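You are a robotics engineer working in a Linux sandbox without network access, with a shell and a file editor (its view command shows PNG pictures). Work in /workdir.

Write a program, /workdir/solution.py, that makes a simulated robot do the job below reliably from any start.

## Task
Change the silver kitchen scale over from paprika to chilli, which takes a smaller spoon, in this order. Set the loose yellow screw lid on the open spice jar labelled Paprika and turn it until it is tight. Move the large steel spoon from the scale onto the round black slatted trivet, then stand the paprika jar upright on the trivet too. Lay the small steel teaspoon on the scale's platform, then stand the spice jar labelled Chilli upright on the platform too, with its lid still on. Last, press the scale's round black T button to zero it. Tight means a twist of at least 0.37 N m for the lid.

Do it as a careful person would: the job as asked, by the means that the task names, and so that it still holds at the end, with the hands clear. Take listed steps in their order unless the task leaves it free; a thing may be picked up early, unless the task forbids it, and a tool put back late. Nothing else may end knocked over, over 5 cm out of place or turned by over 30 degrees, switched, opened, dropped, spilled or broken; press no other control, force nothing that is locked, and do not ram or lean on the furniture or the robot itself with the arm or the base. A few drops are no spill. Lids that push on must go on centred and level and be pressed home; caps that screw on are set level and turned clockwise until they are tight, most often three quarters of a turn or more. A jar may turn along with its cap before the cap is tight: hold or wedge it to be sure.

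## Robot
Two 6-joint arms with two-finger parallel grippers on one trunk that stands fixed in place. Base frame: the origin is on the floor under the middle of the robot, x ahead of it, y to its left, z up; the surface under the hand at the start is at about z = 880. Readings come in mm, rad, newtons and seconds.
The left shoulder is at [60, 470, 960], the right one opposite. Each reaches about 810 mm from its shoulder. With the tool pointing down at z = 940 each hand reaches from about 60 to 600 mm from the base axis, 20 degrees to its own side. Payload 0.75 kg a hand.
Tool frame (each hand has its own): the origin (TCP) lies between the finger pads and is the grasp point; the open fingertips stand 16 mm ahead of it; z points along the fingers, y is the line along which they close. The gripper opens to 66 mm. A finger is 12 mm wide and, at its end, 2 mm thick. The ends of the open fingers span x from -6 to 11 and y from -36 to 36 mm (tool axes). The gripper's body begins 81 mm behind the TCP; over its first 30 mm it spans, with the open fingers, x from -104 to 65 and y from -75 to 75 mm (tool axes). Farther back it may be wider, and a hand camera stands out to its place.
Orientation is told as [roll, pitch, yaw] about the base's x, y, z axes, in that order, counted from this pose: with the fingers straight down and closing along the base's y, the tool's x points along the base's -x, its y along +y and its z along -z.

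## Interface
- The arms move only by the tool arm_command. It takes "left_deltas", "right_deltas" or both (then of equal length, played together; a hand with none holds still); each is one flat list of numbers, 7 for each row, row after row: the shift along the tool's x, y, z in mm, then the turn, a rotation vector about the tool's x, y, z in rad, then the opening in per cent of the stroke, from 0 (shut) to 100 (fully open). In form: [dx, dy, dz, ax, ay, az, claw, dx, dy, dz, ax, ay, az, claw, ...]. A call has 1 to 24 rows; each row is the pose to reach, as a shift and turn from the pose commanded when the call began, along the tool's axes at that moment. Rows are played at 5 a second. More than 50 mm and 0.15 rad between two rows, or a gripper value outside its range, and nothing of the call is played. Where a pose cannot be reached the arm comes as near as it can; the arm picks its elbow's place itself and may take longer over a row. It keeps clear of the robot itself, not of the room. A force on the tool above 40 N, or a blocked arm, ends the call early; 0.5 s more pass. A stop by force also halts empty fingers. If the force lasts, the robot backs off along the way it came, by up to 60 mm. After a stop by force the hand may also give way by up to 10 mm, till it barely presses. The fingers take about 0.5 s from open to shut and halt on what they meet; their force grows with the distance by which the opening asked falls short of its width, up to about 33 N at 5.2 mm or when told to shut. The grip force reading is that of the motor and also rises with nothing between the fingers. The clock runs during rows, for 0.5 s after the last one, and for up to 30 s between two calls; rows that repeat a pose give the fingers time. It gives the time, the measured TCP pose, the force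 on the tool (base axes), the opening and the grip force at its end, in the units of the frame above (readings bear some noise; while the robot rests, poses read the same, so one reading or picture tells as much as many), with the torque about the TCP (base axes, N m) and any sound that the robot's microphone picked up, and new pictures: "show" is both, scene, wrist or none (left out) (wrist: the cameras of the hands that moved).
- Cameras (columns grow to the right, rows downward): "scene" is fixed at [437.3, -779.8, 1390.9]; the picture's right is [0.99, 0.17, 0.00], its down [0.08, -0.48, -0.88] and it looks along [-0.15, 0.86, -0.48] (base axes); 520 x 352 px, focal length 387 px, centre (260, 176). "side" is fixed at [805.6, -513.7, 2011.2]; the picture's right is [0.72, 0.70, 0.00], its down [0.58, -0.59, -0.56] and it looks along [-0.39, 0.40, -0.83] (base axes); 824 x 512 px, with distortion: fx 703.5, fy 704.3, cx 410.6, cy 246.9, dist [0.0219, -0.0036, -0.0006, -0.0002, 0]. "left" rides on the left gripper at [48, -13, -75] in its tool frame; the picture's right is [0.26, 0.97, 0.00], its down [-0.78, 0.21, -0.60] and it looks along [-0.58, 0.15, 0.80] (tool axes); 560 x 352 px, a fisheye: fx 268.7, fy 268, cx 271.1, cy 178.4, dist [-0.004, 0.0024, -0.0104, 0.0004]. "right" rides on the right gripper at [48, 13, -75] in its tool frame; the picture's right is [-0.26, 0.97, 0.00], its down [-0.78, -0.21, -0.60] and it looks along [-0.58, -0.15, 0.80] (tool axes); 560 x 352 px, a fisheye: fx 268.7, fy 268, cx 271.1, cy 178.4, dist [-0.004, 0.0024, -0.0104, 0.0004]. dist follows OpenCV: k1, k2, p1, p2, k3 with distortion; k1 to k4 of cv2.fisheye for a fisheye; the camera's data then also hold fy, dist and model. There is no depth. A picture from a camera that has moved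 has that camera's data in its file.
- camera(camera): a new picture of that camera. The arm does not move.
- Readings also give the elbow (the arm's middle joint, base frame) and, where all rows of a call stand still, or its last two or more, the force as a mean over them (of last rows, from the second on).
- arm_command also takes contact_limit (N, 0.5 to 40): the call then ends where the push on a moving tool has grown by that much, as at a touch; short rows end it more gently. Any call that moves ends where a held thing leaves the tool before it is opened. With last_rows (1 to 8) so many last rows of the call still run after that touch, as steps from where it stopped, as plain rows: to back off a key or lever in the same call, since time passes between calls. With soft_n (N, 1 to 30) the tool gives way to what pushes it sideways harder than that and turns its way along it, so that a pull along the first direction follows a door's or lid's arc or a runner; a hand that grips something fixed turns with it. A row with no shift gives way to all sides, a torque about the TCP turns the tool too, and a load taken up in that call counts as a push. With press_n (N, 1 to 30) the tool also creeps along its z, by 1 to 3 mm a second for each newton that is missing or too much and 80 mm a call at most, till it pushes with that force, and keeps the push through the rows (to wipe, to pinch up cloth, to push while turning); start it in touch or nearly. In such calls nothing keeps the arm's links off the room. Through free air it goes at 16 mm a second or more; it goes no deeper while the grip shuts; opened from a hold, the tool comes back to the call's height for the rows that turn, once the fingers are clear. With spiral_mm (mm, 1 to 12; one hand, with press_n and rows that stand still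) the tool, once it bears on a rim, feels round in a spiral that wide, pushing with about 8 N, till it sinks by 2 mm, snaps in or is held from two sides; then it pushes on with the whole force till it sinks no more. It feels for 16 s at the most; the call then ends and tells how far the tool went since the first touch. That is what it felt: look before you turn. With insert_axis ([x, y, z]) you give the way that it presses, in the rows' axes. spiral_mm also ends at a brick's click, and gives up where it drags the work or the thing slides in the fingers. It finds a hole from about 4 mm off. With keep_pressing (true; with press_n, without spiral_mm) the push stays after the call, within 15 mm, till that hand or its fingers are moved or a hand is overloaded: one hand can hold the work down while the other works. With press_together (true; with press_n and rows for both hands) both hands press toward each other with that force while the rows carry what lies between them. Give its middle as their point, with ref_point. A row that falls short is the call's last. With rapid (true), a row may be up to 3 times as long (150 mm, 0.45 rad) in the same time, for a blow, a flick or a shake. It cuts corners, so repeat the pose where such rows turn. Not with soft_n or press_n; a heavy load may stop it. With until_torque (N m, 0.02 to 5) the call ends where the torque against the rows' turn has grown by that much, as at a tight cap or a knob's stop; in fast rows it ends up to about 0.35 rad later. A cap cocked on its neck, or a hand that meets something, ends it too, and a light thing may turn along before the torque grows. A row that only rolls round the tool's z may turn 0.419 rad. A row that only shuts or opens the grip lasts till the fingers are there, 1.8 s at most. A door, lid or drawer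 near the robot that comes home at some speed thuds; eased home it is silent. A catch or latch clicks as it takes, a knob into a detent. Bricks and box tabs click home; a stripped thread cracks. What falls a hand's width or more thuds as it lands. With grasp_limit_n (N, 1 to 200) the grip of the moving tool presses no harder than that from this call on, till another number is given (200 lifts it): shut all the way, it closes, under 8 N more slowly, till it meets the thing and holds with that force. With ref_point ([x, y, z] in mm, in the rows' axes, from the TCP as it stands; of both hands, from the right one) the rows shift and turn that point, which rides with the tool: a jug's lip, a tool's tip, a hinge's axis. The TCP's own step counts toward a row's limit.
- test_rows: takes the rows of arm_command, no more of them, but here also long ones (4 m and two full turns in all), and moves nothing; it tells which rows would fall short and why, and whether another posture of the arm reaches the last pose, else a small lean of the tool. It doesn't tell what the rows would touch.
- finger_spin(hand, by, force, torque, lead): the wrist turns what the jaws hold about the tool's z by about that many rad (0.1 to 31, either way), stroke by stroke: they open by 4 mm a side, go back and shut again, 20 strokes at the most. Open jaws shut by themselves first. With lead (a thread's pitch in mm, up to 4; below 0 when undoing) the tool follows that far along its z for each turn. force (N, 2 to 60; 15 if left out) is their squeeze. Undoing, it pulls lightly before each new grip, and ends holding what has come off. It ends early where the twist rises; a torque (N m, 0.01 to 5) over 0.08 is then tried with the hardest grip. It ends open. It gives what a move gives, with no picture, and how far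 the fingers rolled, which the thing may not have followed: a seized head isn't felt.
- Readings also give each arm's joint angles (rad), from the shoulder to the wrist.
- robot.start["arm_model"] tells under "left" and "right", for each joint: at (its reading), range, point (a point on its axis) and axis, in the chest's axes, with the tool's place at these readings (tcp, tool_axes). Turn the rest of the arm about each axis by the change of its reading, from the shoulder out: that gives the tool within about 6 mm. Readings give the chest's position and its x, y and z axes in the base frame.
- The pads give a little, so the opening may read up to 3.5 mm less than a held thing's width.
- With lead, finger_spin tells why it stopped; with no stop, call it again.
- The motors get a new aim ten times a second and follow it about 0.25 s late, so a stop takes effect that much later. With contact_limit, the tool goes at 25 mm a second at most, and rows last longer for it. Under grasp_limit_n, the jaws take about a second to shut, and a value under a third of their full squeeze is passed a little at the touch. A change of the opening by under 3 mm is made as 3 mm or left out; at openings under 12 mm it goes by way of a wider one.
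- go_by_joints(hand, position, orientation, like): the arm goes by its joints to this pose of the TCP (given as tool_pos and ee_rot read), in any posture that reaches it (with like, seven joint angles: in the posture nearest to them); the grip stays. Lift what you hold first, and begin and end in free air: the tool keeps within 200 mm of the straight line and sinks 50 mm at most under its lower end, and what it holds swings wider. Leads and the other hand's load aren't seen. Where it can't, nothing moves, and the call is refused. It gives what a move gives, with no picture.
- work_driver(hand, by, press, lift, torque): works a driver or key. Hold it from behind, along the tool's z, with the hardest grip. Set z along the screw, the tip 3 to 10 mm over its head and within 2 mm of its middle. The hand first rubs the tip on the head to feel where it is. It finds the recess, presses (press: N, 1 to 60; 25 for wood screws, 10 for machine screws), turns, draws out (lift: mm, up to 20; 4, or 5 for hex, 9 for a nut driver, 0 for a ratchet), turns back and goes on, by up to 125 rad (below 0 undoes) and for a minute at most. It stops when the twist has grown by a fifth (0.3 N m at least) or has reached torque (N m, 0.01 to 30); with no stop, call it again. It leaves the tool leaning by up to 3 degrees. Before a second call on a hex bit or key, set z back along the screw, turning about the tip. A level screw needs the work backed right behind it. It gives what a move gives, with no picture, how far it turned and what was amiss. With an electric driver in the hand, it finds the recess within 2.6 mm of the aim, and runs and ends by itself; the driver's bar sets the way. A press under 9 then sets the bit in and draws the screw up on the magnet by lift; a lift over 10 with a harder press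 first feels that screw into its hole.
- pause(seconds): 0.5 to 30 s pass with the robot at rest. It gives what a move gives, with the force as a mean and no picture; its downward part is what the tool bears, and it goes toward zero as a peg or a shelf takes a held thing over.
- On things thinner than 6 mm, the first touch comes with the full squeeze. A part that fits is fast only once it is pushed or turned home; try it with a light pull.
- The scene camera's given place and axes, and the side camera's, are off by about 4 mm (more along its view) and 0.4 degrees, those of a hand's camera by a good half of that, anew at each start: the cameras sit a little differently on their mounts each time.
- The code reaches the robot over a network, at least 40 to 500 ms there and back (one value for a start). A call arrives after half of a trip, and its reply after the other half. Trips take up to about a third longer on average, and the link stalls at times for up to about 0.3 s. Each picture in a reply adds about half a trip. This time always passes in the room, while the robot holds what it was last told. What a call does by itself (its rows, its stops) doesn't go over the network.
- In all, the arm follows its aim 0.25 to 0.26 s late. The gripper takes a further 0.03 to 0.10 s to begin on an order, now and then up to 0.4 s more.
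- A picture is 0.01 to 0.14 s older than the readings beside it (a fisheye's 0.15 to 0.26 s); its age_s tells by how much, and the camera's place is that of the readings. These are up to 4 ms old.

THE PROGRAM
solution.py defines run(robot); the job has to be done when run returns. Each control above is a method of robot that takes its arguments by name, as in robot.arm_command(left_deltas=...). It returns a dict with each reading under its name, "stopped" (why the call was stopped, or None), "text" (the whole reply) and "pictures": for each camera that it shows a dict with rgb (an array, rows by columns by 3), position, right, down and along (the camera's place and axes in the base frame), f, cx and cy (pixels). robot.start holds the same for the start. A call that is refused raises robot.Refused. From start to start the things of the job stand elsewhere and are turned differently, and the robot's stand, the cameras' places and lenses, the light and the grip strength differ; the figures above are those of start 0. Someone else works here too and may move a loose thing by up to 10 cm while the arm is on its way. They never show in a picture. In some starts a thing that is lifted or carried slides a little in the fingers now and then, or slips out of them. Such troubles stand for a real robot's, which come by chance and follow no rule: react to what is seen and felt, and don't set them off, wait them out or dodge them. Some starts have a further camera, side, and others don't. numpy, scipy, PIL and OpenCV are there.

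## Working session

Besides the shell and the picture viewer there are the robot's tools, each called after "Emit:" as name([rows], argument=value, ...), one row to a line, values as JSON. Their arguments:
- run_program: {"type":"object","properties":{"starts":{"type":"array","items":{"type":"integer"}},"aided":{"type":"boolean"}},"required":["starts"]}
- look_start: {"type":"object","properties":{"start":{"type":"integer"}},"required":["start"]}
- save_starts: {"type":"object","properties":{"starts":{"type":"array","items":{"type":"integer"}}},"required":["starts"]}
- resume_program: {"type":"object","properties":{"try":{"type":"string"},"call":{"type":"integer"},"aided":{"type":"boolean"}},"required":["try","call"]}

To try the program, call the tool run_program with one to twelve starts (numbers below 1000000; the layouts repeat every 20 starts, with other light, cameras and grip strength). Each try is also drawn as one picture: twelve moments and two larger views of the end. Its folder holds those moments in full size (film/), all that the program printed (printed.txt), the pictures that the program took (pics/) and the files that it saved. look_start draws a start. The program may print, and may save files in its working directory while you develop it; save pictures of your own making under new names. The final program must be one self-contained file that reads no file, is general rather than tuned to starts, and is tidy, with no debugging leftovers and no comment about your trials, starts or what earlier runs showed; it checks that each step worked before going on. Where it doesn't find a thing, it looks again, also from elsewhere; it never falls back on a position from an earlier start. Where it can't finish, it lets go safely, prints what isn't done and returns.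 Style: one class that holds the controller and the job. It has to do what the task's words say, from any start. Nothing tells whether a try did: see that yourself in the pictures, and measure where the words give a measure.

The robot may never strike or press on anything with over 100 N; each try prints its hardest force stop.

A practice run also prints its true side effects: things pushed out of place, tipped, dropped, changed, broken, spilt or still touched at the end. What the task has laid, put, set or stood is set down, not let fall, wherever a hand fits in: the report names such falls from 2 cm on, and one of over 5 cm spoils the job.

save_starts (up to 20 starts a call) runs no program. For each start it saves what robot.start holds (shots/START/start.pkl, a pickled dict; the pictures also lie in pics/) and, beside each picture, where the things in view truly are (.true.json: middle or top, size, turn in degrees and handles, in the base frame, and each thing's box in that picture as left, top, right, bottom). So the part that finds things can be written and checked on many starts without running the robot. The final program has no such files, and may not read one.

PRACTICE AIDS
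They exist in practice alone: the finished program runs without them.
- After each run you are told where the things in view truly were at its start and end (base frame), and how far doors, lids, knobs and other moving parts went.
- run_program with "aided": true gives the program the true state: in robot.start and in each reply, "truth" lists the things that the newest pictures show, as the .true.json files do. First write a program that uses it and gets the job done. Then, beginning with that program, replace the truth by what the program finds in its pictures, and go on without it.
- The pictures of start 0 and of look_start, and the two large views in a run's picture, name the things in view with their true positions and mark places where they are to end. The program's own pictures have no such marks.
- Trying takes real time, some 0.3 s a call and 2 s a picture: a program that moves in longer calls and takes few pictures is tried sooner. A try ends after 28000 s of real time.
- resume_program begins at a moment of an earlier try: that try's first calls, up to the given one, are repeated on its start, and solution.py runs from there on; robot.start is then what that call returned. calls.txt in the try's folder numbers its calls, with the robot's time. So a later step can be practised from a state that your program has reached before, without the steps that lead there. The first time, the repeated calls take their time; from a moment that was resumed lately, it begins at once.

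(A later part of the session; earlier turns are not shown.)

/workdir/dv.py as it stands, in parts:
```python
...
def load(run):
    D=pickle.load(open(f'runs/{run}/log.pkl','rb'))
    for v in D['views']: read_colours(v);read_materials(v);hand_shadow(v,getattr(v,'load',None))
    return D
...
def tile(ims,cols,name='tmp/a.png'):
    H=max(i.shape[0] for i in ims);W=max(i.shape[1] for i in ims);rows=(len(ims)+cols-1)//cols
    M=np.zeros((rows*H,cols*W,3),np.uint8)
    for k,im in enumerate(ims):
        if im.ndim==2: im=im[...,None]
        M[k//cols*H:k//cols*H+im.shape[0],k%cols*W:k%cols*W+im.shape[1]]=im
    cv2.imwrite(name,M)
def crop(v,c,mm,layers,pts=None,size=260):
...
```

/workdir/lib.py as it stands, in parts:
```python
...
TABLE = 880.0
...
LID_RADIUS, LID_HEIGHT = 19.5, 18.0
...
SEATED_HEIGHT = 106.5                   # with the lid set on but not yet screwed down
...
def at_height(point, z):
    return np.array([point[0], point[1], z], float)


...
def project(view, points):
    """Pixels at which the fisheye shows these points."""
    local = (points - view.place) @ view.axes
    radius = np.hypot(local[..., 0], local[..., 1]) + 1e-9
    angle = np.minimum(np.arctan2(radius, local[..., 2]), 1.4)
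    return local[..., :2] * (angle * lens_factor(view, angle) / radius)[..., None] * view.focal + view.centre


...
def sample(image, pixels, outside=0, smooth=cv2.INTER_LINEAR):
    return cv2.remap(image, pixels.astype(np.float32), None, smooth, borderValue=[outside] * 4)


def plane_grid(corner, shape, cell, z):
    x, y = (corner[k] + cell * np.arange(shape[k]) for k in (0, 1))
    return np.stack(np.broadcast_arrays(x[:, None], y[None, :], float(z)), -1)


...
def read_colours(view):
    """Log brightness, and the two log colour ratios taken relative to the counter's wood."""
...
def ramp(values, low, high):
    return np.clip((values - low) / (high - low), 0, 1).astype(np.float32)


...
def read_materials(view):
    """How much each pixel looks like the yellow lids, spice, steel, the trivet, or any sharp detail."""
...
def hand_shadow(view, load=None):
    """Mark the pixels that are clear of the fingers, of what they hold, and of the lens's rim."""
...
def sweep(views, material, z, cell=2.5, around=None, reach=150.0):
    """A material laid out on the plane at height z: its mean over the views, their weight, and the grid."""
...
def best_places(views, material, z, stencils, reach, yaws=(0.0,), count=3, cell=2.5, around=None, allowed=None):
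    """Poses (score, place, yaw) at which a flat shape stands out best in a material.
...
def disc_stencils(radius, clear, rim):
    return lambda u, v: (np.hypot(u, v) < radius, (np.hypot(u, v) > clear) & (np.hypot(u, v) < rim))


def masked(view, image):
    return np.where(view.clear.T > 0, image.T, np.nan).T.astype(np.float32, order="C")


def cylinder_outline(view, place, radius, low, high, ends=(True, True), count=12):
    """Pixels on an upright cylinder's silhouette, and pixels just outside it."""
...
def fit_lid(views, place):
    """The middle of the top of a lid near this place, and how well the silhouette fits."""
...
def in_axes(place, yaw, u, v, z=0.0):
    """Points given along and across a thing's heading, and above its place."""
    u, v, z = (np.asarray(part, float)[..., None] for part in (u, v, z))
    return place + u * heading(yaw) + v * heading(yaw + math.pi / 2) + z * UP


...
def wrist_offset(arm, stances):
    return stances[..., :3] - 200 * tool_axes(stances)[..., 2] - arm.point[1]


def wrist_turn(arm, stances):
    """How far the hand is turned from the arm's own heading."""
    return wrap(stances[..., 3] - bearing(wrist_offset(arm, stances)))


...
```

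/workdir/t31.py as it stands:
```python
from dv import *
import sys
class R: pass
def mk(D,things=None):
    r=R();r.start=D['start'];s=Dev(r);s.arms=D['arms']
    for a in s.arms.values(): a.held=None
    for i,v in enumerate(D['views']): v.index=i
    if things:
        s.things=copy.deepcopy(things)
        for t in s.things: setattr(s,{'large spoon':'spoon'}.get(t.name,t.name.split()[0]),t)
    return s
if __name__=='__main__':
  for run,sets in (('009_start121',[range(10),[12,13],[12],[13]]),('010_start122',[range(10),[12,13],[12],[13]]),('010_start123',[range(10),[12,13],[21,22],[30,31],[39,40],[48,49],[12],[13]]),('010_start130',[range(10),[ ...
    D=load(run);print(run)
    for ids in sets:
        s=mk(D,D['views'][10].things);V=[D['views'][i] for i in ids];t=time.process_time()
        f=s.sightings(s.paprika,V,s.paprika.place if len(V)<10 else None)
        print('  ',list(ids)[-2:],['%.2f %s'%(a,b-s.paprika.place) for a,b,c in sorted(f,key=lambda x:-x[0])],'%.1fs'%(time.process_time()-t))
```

Emit:
run_program(starts=[168])

```text
start 168: the program ran to its end; ended at 914 s after 419 calls; force stops 0; side effects: none; picture: runs/014_start168/film.png
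truly, at the start (base frame, mm): spice jar middle [365.0, 201.0, 948.0], turned 76.0 degrees; spoon middle [421.0, 290.0, 907.0], turned -161.0 degrees; trivet middle [291.0, -241.0, 889.0], turned 74.0 degrees; teaspoon middle [254.0, 346.0, 887.0], turned 70.0 degrees; kitchen scale pan top [438.0, 250.0, 898.0], turned -90.0 degrees; spice jar middle [302.0, -30.0, 930.0], turned 71.0 degrees; kitchen scale tare button middle [334.0, 195.0, 899.0], slid to -0.0 (shut 0.0, open 2.0); kitchen scale middle [420.0, 250.0, 889.0], turned -90.0 degrees; lid middle [280.0, 120.0, 889.0], turned -90.0 degrees; beef short rib middle [456.0, -667.0, 907.0], turned 10.0 degrees; lid middle [302.0, -30.0, 974.0], turned 71.0 degrees; cherry stone middle [544.0, 475.0, 887.0], turned 4.0 degrees; beef short rib middle [470.0, -750.0, 907.0], turned 12.0 degrees; cherry stone middle [554.0, 468.0, 887.0], turned -168.0 degrees; cherry stone middle [544.0, 486.0, 887.0], turned -43.0 degrees; white enamel dish middle [470.0, -750.0, 902.0], turned -78.0 degrees
truly, at the end (base frame, mm): spice jar middle [365.0, 201.0, 948.0], turned 76.0 degrees; spoon middle [448.0, 49.0, 897.0], turned -164.0 degrees; trivet middle [291.0, -241.0, 889.0], turned 74.0 degrees; teaspoon middle [254.0, 341.0, 887.0], turned 71.0 degrees; kitchen scale pan top [438.0, 250.0, 898.0], turned -90.0 degrees; spice jar middle [302.0, -30.0, 930.0], turned 71.0 degrees; kitchen scale tare button middle [334.0, 195.0, 899.0], slid to -0.0 (shut 0.0, open 2.0); kitchen scale middle [420.0, 250.0, 889.0], turned -90.0 degrees; lid middle [280.0, 120.0, 889.0], turned -90.0 degrees; cherry stone middle [544.0, 475.0, 887.0], turned 4.0 degrees; cherry stone middle [544.0, 486.0, 887.0], turned -43.0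 degrees; cherry stone middle [554.0, 468.0, 887.0], turned -168.0 degrees; cherry stone middle [543.0, 498.0, 887.0], turned -90.0 degrees; cherry stone middle [554.0, 481.0, 887.0], turned 145.0 degrees; lid middle [302.0, -30.0, 974.0], turned 71.0 degrees; steel stone dish middle [555.0, 490.0, 895.0], turned -90.0 degrees
truly, parts that move: kitchen scale tare button slides from 0 (shut) to 2 (open) mm: -0 at the start, -0 to -0 on the way, -0 at the end
large spoon off 3.0 u 5 full err [ 0.2  0.  -0.4] lean 0.0 gap (4.5, 29.4) 4.2
large spoon off 3.0 u 5 soft err [ 0.2  0.6 -0. ] lean 0.0 gap (4.5, 9.1) 0.0
large spoon off 3.0 u -22 full err [-1.  -0.8 -0.5] lean 15.0 gap (7.6, 28.6) 7.6
large spoon off 3.0 u -22 soft err [ 0.5  0.4 -0.4] lean 15.0 gap (7.6, 16.9) 7.6
large spoon off 3.0 u -42 full err [-0.4  0.7  0.3] lean 15.0 gap (9.5, 29.4) 9.2
large spoon off 3.0 u -42 soft err [-0.5 -0.6  0.1] lean 15.0 gap (9.5, 9.1) 2.2
large spoon off -5.0 u 5 full err [-0.2  0.3  0.1] lean 0.0 gap (3.4, 29.2) 3.4
large spoon off -5.0 u 5 soft err [ 0.5  0.3 -1.1] lean 0.0 gap (2.5, 6.6) 2.5
large spoon off -5.0 u -22 full err [ 0.  -0.1  0.5] lean 15.0 gap (7.8, 28.2) 7.8
large spoon off -5.0 u -22 soft err [-0.5 -0.2 -0.3] lean 15.0 gap (7.0, 17.2) 7.0
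large spoon off -5.0 u -42 full err [ 0.3 -0.5  0.6] lean 15.0 gap (6.7, 28.1) 6.7
large spoon off -5.0 u -42 soft err [-0.2  0.3  0.8] lean 15.0 gap (6.7, 22.8) 0.0
teaspoon off 3.0 u 5 full err [ 0.3 -0.3  0.5] lean 0.0 gap (4.8, 29.1) 4.8
teaspoon off 3.0 u 5 soft err [-0.1  0.6  0.3] lean 0.0 gap (5.3, 6.7) 5.3
teaspoon off 3.0 u -22 full err [-0.3 -0.8 -0.3] lean 0.0 gap (5.9, 29.2) 5.9
teaspoon off 3.0 u -22 soft err [-0.2 -0.5  0.4] lean 0.0 gap (6.2, 18.1) 6.2
teaspoon off 3.0 u -42 full err [ 0.1 -0.6 -0.4] lean 0.0 gap (6.7, 28.7) 6.7
teaspoon off 3.0 u -42 soft err [ 0.3 -0.1 -0.2] lean 0.0 gap (20.4, 4.2) 0.0
teaspoon off -5.0 u 5 full err [ 0.  -0.8  0.2] lean 0.0 gap (4.5, 28.7) 4.5
teaspoon off -5.0 u 5 soft err [ 0.6 -0.3  0.3] lean 0.0 gap (5.0, 8.6) 5.0
teaspoon off -5.0 u -22 full err [0.1 0.3 0.7] lean 0.0 gap (5.9, 29.2) 5.6
teaspoon off -5.0 u -22 soft err [-0.1  0.1  0.6] lean 0.0 gap (6.4, 10.3) 6.4
teaspoon off -5.0 u -42 full err [ 0.1 -0.2 -0. ] lean 0.0 gap (7.0, 28.8) 7.0
teaspoon off -5.0 u -42 soft err [0.4 0.3 0.1] lean 0.0 gap (7.6, 4.4) 7.6
```

```bash
cd /workdir && cat > t41.py <<'E'
from t31 import *
ims=[]
for k in sys.argv[1:]:
    run,ids,name=k.split(':');D=load(run)
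    for i in ids.split(','):
        v=D['views'][int(i)];s=mk(D,v.things);th=getattr(s,name)
        top=th.place[2]+(th.size if th.kind!='open jar' else SEATED_HEIGHT)
        c=best_places([v],"yellow",top-2,disc_stencils(17,27,38),40,around=th.place)[0]
        pl,sh=fit_lid([v],at_height(c[1],top))
        print(run,i,v.tag,'score %.2f share %.2f'%(c[0],sh),pl-th.place,np.round(v.usual,2).tolist())
        pts=cylinder_outline(v,pl,LID_RADIUS,top-LID_HEIGHT+.5,top-.7)[0]
        ims.append(np.vstack([crop(v,pl,45,[v.rgb],None,260),crop(v,pl,45,[masked(v,v.yellow)],pts,260)]))
tile(ims,6)
E
grep -E "see .*\[\]|SETBACK" runs/012_start16[5-9]/notes.txt | cut -c1-150; python3 t41.py 012_start165:23,25,40:paprika 012_start166:17:paprika 012_start168:22,24:paprika; python3 - <<'E'
import cv2,numpy as np
a=cv2.imread('/workdir/tmp/a.png');b=np.hstack([cv2.resize(cv2.imread(f'/workdir/runs/012_start164/pics/{n}_left.png'),(520,327)) for n in ('090','092','095')])
cv2.imwrite('/workdir/tmp/a.png',np.vstack([a,b]))
E
```

```text
runs/012_start165/notes.txt:    see paprika jar [23] []
runs/012_start165/notes.txt:SETBACK the paprika jar is not where it was
runs/012_start165/notes.txt:    see paprika jar [25] []
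runs/012_start165/notes.txt:    see paprika jar [40] []
runs/012_start165/notes.txt:SETBACK the paprika jar is not where it was
runs/012_start165/notes.txt:SETBACK there is no way to carry the paprika jar
runs/012_start165/notes.txt:SETBACK there is no way to carry the paprika jar
runs/012_start167/notes.txt:SETBACK the teaspoon is not where it was
runs/012_start168/notes.txt:SETBACK the large spoon is not where it was
runs/012_start168/notes.txt:SETBACK the large spoon is not in the hand
012_start165 23 tighten_lid/attempt score 0.89 share 0.12 [ 17.1 -60.6 106.5] [0.4099999964237213, 0.699999988079071, 4.820000171661377]
012_start165 25 tighten_lid/attempt score 0.91 share 0.00 [ 17.5 -57.5 106.5] [0.4099999964237213, 0.699999988079071, 4.769999980926514]
012_start165 40 pick/bring score 0.73 share 0.86 [ 49.1 -58.9 103. ] [0.4099999964237213, 0.699999988079071, 4.75]
012_start166 17 set_lid/attempt score 0.64 share 0.95 [  2.3  -1.9 106.5] [0.4099999964237213, 0.699999988079071, 4.829999923706055]
012_start168 22 put/bring score 0.81 share 0.98 [ -1.2  -0.2 106.5] [0.4000000059604645, 0.6800000071525574, 5.03000020980835]
012_start168 24 tighten_lid/attempt score 1.00 share 1.00 [ -0.6  -0.8 106.5] [0.4000000059604645, 0.6700000166893005, 5.059999942779541]
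```

View /workdir/tmp/a.png

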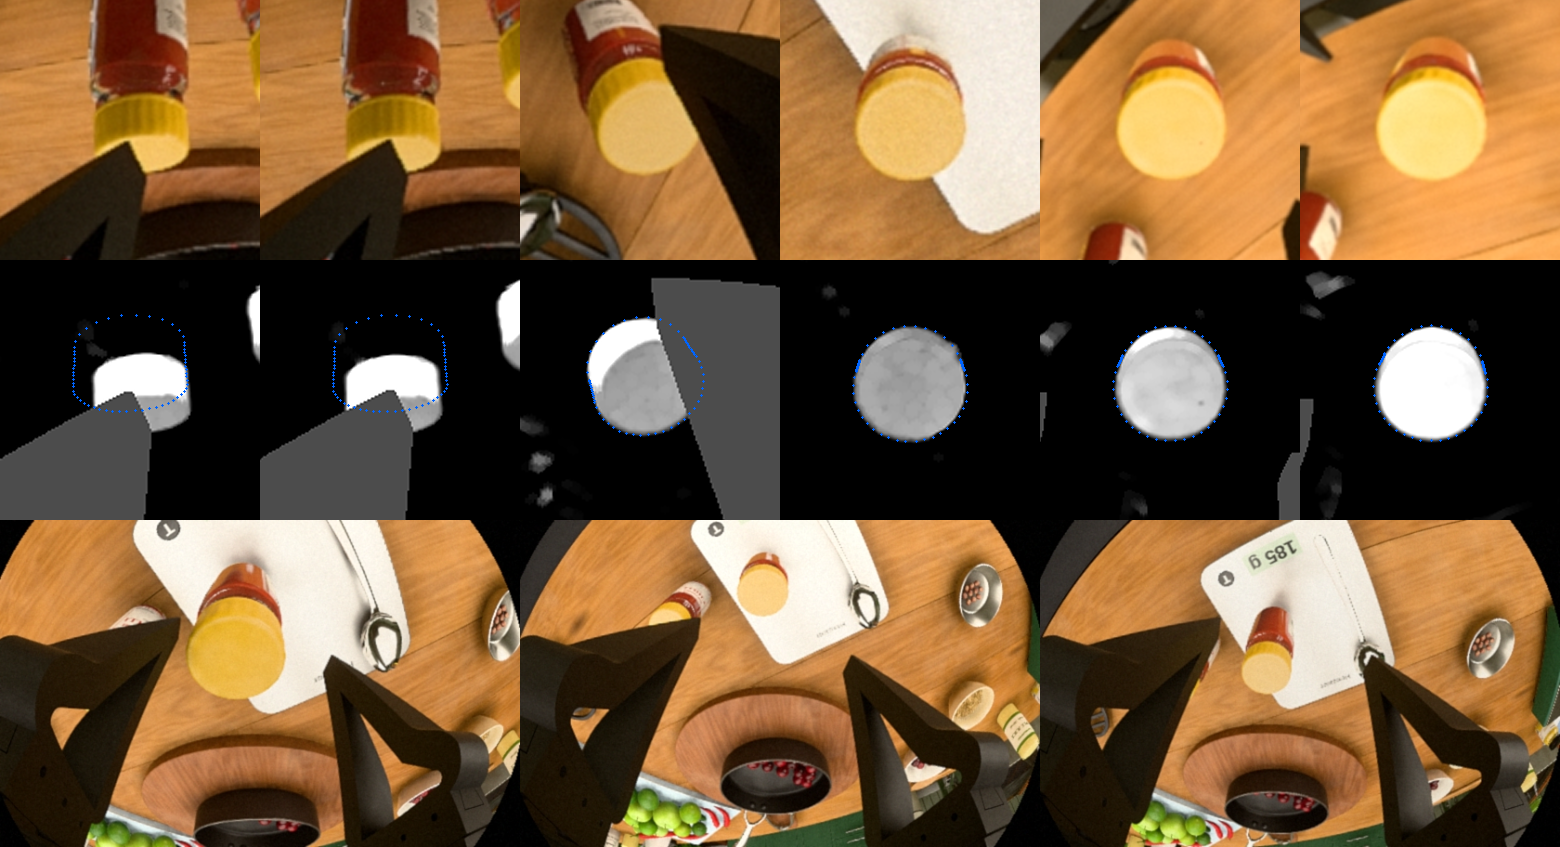

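```bash
cd /workdir && cat > t42.py <<'E'
from t31 import *
ims=[]
def both(v): return [v.rgb[:,:,::-1], np.dstack([(v.yellow*255).astype(np.uint8)]*3)]
for n in ('092','031'):
    v=SimpleNamespace(rgb=cv2.imread(f'runs/012_start164/pics/{n}_left.png')[:,:,::-1].copy());read_colours(v);read_materials(v);ims+=both(v)
    if n=='092': print(np.round(v.usual,2).tolist(),'lid',[float(x[68,262].round(2)) for x in (v.red,v.warm,v.light,v.yellow)],v.rgb[68,262])
D=load('012_start165')
for i in (23,40): ims+=both(D['views'][i])
tile(ims,4);a=cv2.imread('tmp/a.png');cv2.imwrite('tmp/a.png',cv2.resize(a,None,fx=.72,fy=.72,interpolation=cv2.INTER_AREA))
E
python3 t42.py; grep -E -A3 -B3 "see paprika jar \[(23|40)\]" runs/012_start165/notes.txt | cut -c1-170;  grep -E -A6 -B6 "no way" runs/012_start165/notes.txt | grep -v step| cut -c1-170
```

```text
[0.4000000059604645, 0.6399999856948853, 4.940000057220459] lid [-0.20999999344348907, -0.17000000178813934, 0.41999998688697815, 0.7300000190734863] [250 206 127]
  look 22 left put/bring call 75 t 134.0 n 59 [ 0.2  0.4 -0.4]
    see paprika jar [22] ['1.00 [244.   49.8 880. ] 0']
  look 23 right tighten_lid/attempt call 78 t 142.3 n 87 [-0.4 -0.2  0.1]
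    see paprika jar [23] []
SETBACK the paprika jar is not where it was
  look 24 left view_of/find call 81 t 150.4 n 88 [ 0.1  0.1 -0.3]
    see paprika jar [24] ['1.00 [244.   50.1 880. ] 0']
--
    see trivet [39] ['0.75 [ 282.2 -198.1  898. ] -19']
LEG paprika jar right [244.9  45.9 948.  300.    0. ] -> [ 304.  -214.3  966.    45.     0. ] 0.0s
  look 40 right pick/bring call 194 t 361.0 n 57 [-0.2 -0.2 -0.3]
    see paprika jar [40] []
SETBACK the paprika jar is not where it was
  look 41 right view_of/find call 196 t 367.5 n 140 [0.2 0.1 0.2]
    see trivet [41] ['0.75 [ 282.2 -198.   898. ] -20']
  look 43 right pick/bring call 203 t 385.6 n 23 [ 0.3 -0.1 -0.1]
    see paprika jar [43] ['1.00 [240.7  46.9 880. ] 0', '1.00 [240.7  46.9 880. ] 0']
  look 44 right pick/bring call 205 t 388.1 n 17 [ 0.2 -0.1  0.2]
    see paprika jar [44] ['1.00 [240.7  47.  880. ] 0']
    settle 3.0 2 [-1.4  0.5 -2.5]
    settle 1.0 4 [0.7 0.  1.2]
SETBACK there is no way to carry the paprika jar
  carry 4 gap 42.4 z 965.0 965.0 mid [238.   48.1 964.8 139.9   0.1] 0.0s
    settle 2.0 1 [ 0.3 -0.7 -1.1]
  look 45 right put/set_aside call 215 t 402.9 n 36 [ 0.1 -0.6 -0.1]
--
  look 49 right pick/bring call 228 t 426.3 n 25 [ 0.1 -0.1 -0.1]
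    see paprika jar [49] ['1.00 [238.1  48.2 880. ] 0', '1.00 [238.1  48.2 880. ] 0']
  look 50 right pick/bring call 230 t 428.8 n 14 [ 0.1 -0.  -0. ]
    see paprika jar [50] ['0.93 [238.1  48.6 880. ] 0', '0.77 [238.3  48.4 880. ] 0']
    settle 3.0 1 [ 1.6  1.1 -1.1]
    settle 1.0 4 [-0.6 -0.5 -0.6]
SETBACK there is no way to carry the paprika jar
  carry 2 gap 41.6 z 962.0 962.0 mid [233.9  50.  961.7 150.    0. ] 0.0s
    settle 2.0 0 [ 0.5 -0.8  1.1]
  look 51 right put/set_aside call 238 t 440.4 n 28 [ 0.1 -0.6  0. ]
```

View /workdir/tmp/a.png

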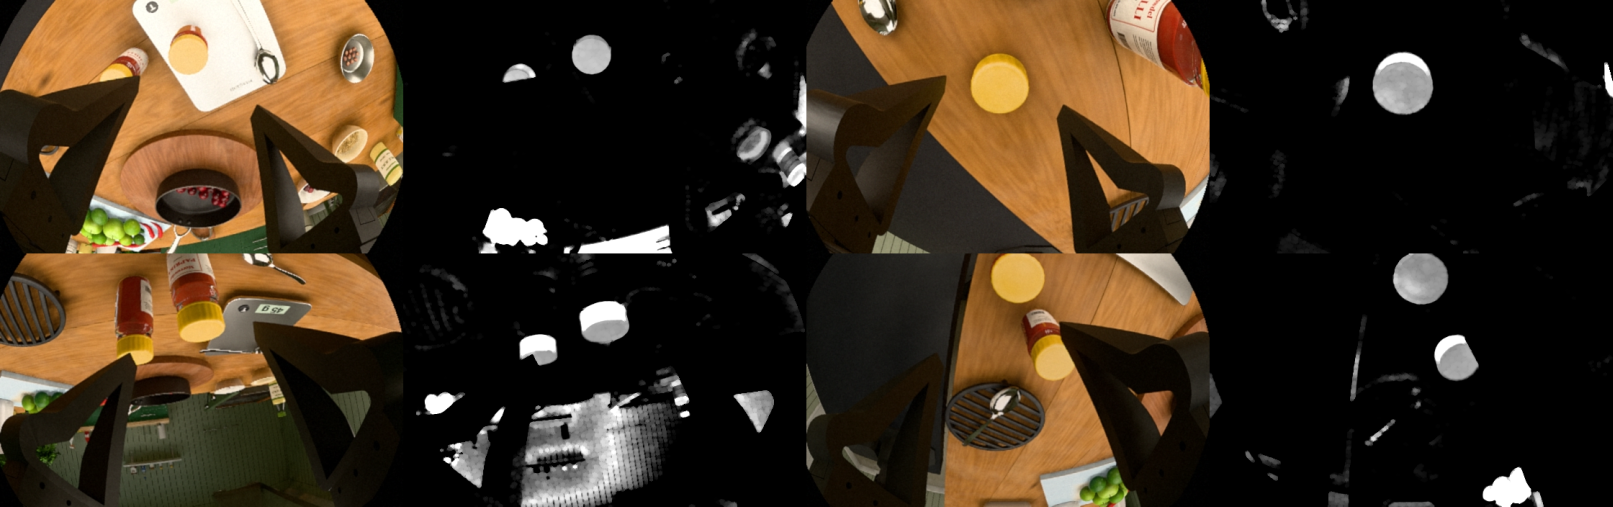

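```bash
cd /workdir && cat > t43.py <<'E'
from t31 import *
ims=[]
for run in sys.argv[1:]:
    D=load(run);V=D['views'][:10];s=mk(D,D['views'][10].things)
    G=plane_grid((150,-620),(330,620),2.0,TABLE);tot=np.zeros(G.shape,np.float32);W=np.zeros(G.shape[:2],np.float32)
    for v in V:
        px=project(v,G);w=sample(v.clear,px)/((G-v.place)**2).sum(-1)**3*1e14;tot+=sample(v.rgb.astype(np.float32),px)*w[...,None];W+=w
    im=np.ascontiguousarray((tot/(W[...,None]+1e-9))[::-1,::-1,::-1].astype(np.uint8))
    P=lambda p:(int(619-(p[1]+620)/2),int(329-(p[0]-150)/2))
    for u in range(0,500,100):
        for v in range(-600,601,100): cv2.circle(im,P(in_axes(s.counter.place,s.counter.yaw,u,v)),3 if v==0 else 2,(255,0,0),-1)
    print(run,s.counter.place,np.degrees(s.counter.yaw).round(1));ims.append(cv2.resize(im,None,fx=1.25,fy=1.25))
tile(ims,2)
a=D['arms']['left'];print(np.linalg.norm(a.point[2]-a.point[1])+np.linalg.norm(a.point[4]-a.point[2]),np.degrees(a.range),a.point[1])
D=load('012_start165');a=D['arms']['right']
for st in (np.array([238,48.1,948,np.radians(140),0]),np.array([238,48.1,965,np.radians(300),0])):
    print(np.linalg.norm(wrist_offset(a,st)),np.degrees(wrist_turn(a,st)))
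E
python3 t43.py 012_start160 012_start162 012_start165 012_start168; grep LEG runs/012_start165/notes.txt
```

```text
012_start160 [206.   0. 880.] 0.0
012_start162 [200.   0. 880.] 0.0
012_start165 [198.   0. 880.] 0.0
012_start168 [202.   0. 880.] 0.0
605.8122129845367 [[-175.  175.]
 [-104.   70.]
 [   2.  178.]
 [-175.  175.]
 [-105.  126.]
 [-175.  175.]] [ 60.1 470.1 959.9]
579.1870423274333 68.95093427322111
584.9290811713844 -131.04906572677888
LEG lid left [276.2  72.7 901.2 285.   15. ] -> [ 357.2  177.9 1007.7  315.    15. ] 0.0s
LEG paprika jar left [361.3 174.6 966.  315.    0. ] -> [245.   48.3 948.  300.    0. ] 0.0s
LEG large spoon left [479.7 199.8 917.8 272.9  15. ] -> [413.6 -35.6 899.8 315.   15. ] 0.8s
LEG large spoon right [410.7 -33.5 898.  133.8   0. ] -> [ 267.2 -179.4  916.    72.     0. ] 0.0s
LEG paprika jar right [244.9  45.9 948.  300.    0. ] -> [ 304.  -214.3  966.    45.     0. ] 0.0s
LEG paprika jar right [238.8  48.2 948.  150.    0. ] -> [ 303.7 -214.5  966.    45.     0. ] 0.0s
LEG paprika jar right [236.3  49.2 948.  150.    0. ] -> [ 303.6 -214.5  966.    45.     0. ] 0.0s
LEG paprika jar right [233.9  49.9 948.  150.    0. ] -> [ 303.7 -214.5  966.    45.     0. ] 0.0s
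LEG teaspoon left [ 247.7  168.7  898.  -110.6    0. ] -> [429.7 182.8 916.  315.4   0. ] 0.0s
LEG chilli jar left [293.3 -13.6 948.  300.    0. ] -> [455.7 215.2 966.  330.    0. ] 0.0s
```

View /workdir/tmp/a.png

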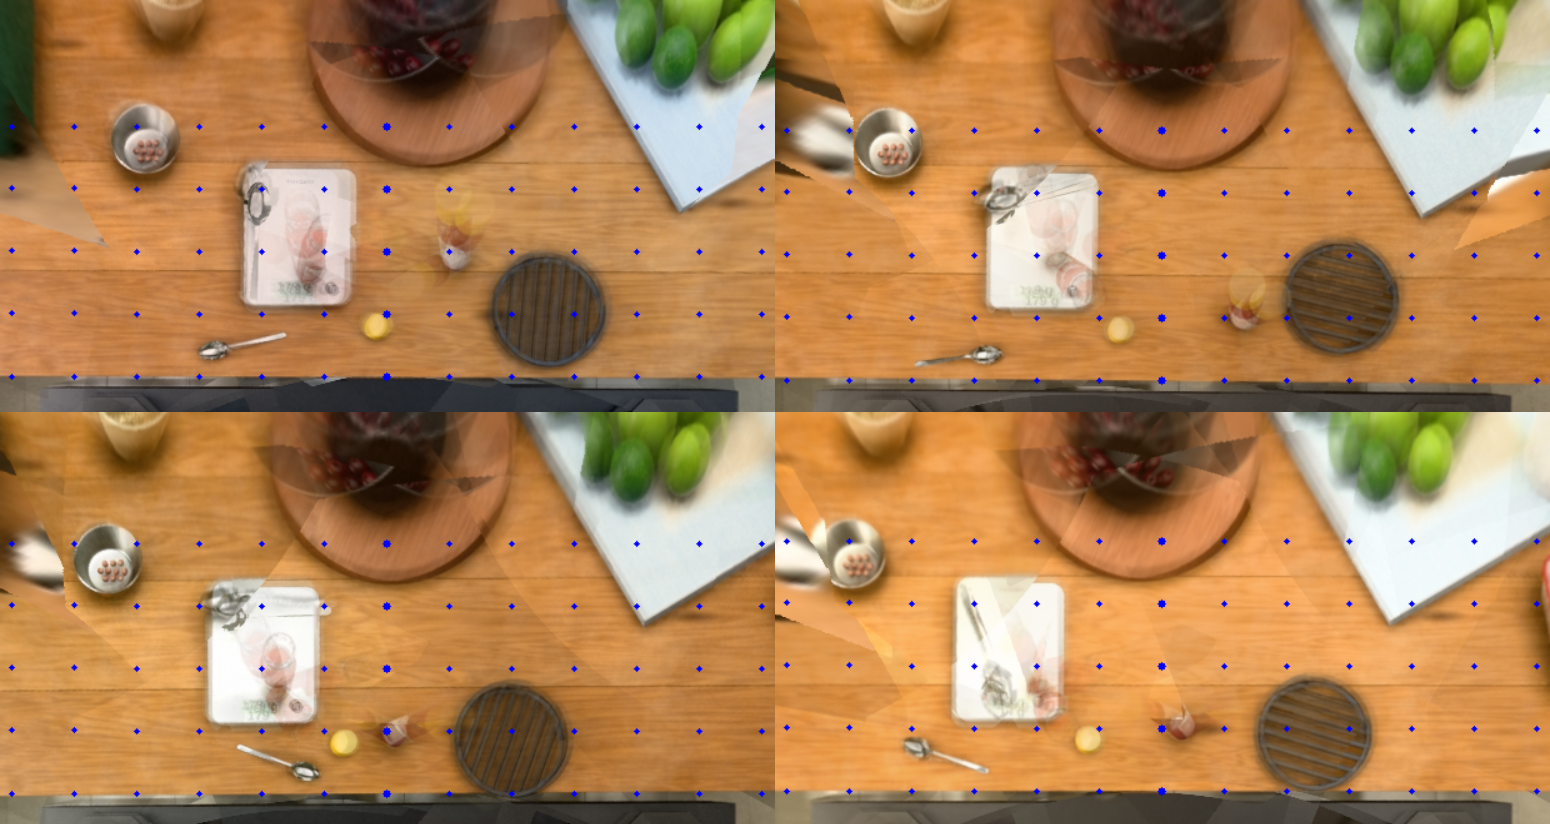

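```bash
cd /workdir && cat > t44.py <<'E'
from t31 import *
ims=[]
for run in sys.argv[1:]:
    D=pickle.load(open(f'runs/{run}/log.pkl','rb'));V=D['views'][:10]
    for v in V: read_colours(v);read_materials(v);hand_shadow(v)
    for v in V: v.bare=(ramp(-abs(v.red),-0.1,-0.05)*ramp(-abs(v.warm),-0.35,-0.2)).astype(np.float32)
    a,w,g=sweep(V,'bare',TABLE,5.0)
    r,w,g=sweep(V,'red',TABLE,5.0)
    f=lambda m:cv2.resize((np.clip(m,0,1)*255).astype(np.uint8)[::-1,::-1],None,fx=1.75,fy=1.75,interpolation=cv2.INTER_NEAREST)
    ims.append(np.vstack([f(a*(w>.01)),f(r*2.5+.5)]))
tile(ims,4)
E
python3 t44.py 012_start16{0,2,5,6,7,8,9} 011_start1{23,31,44,45} 010_start130
```

```text
(no output)
```

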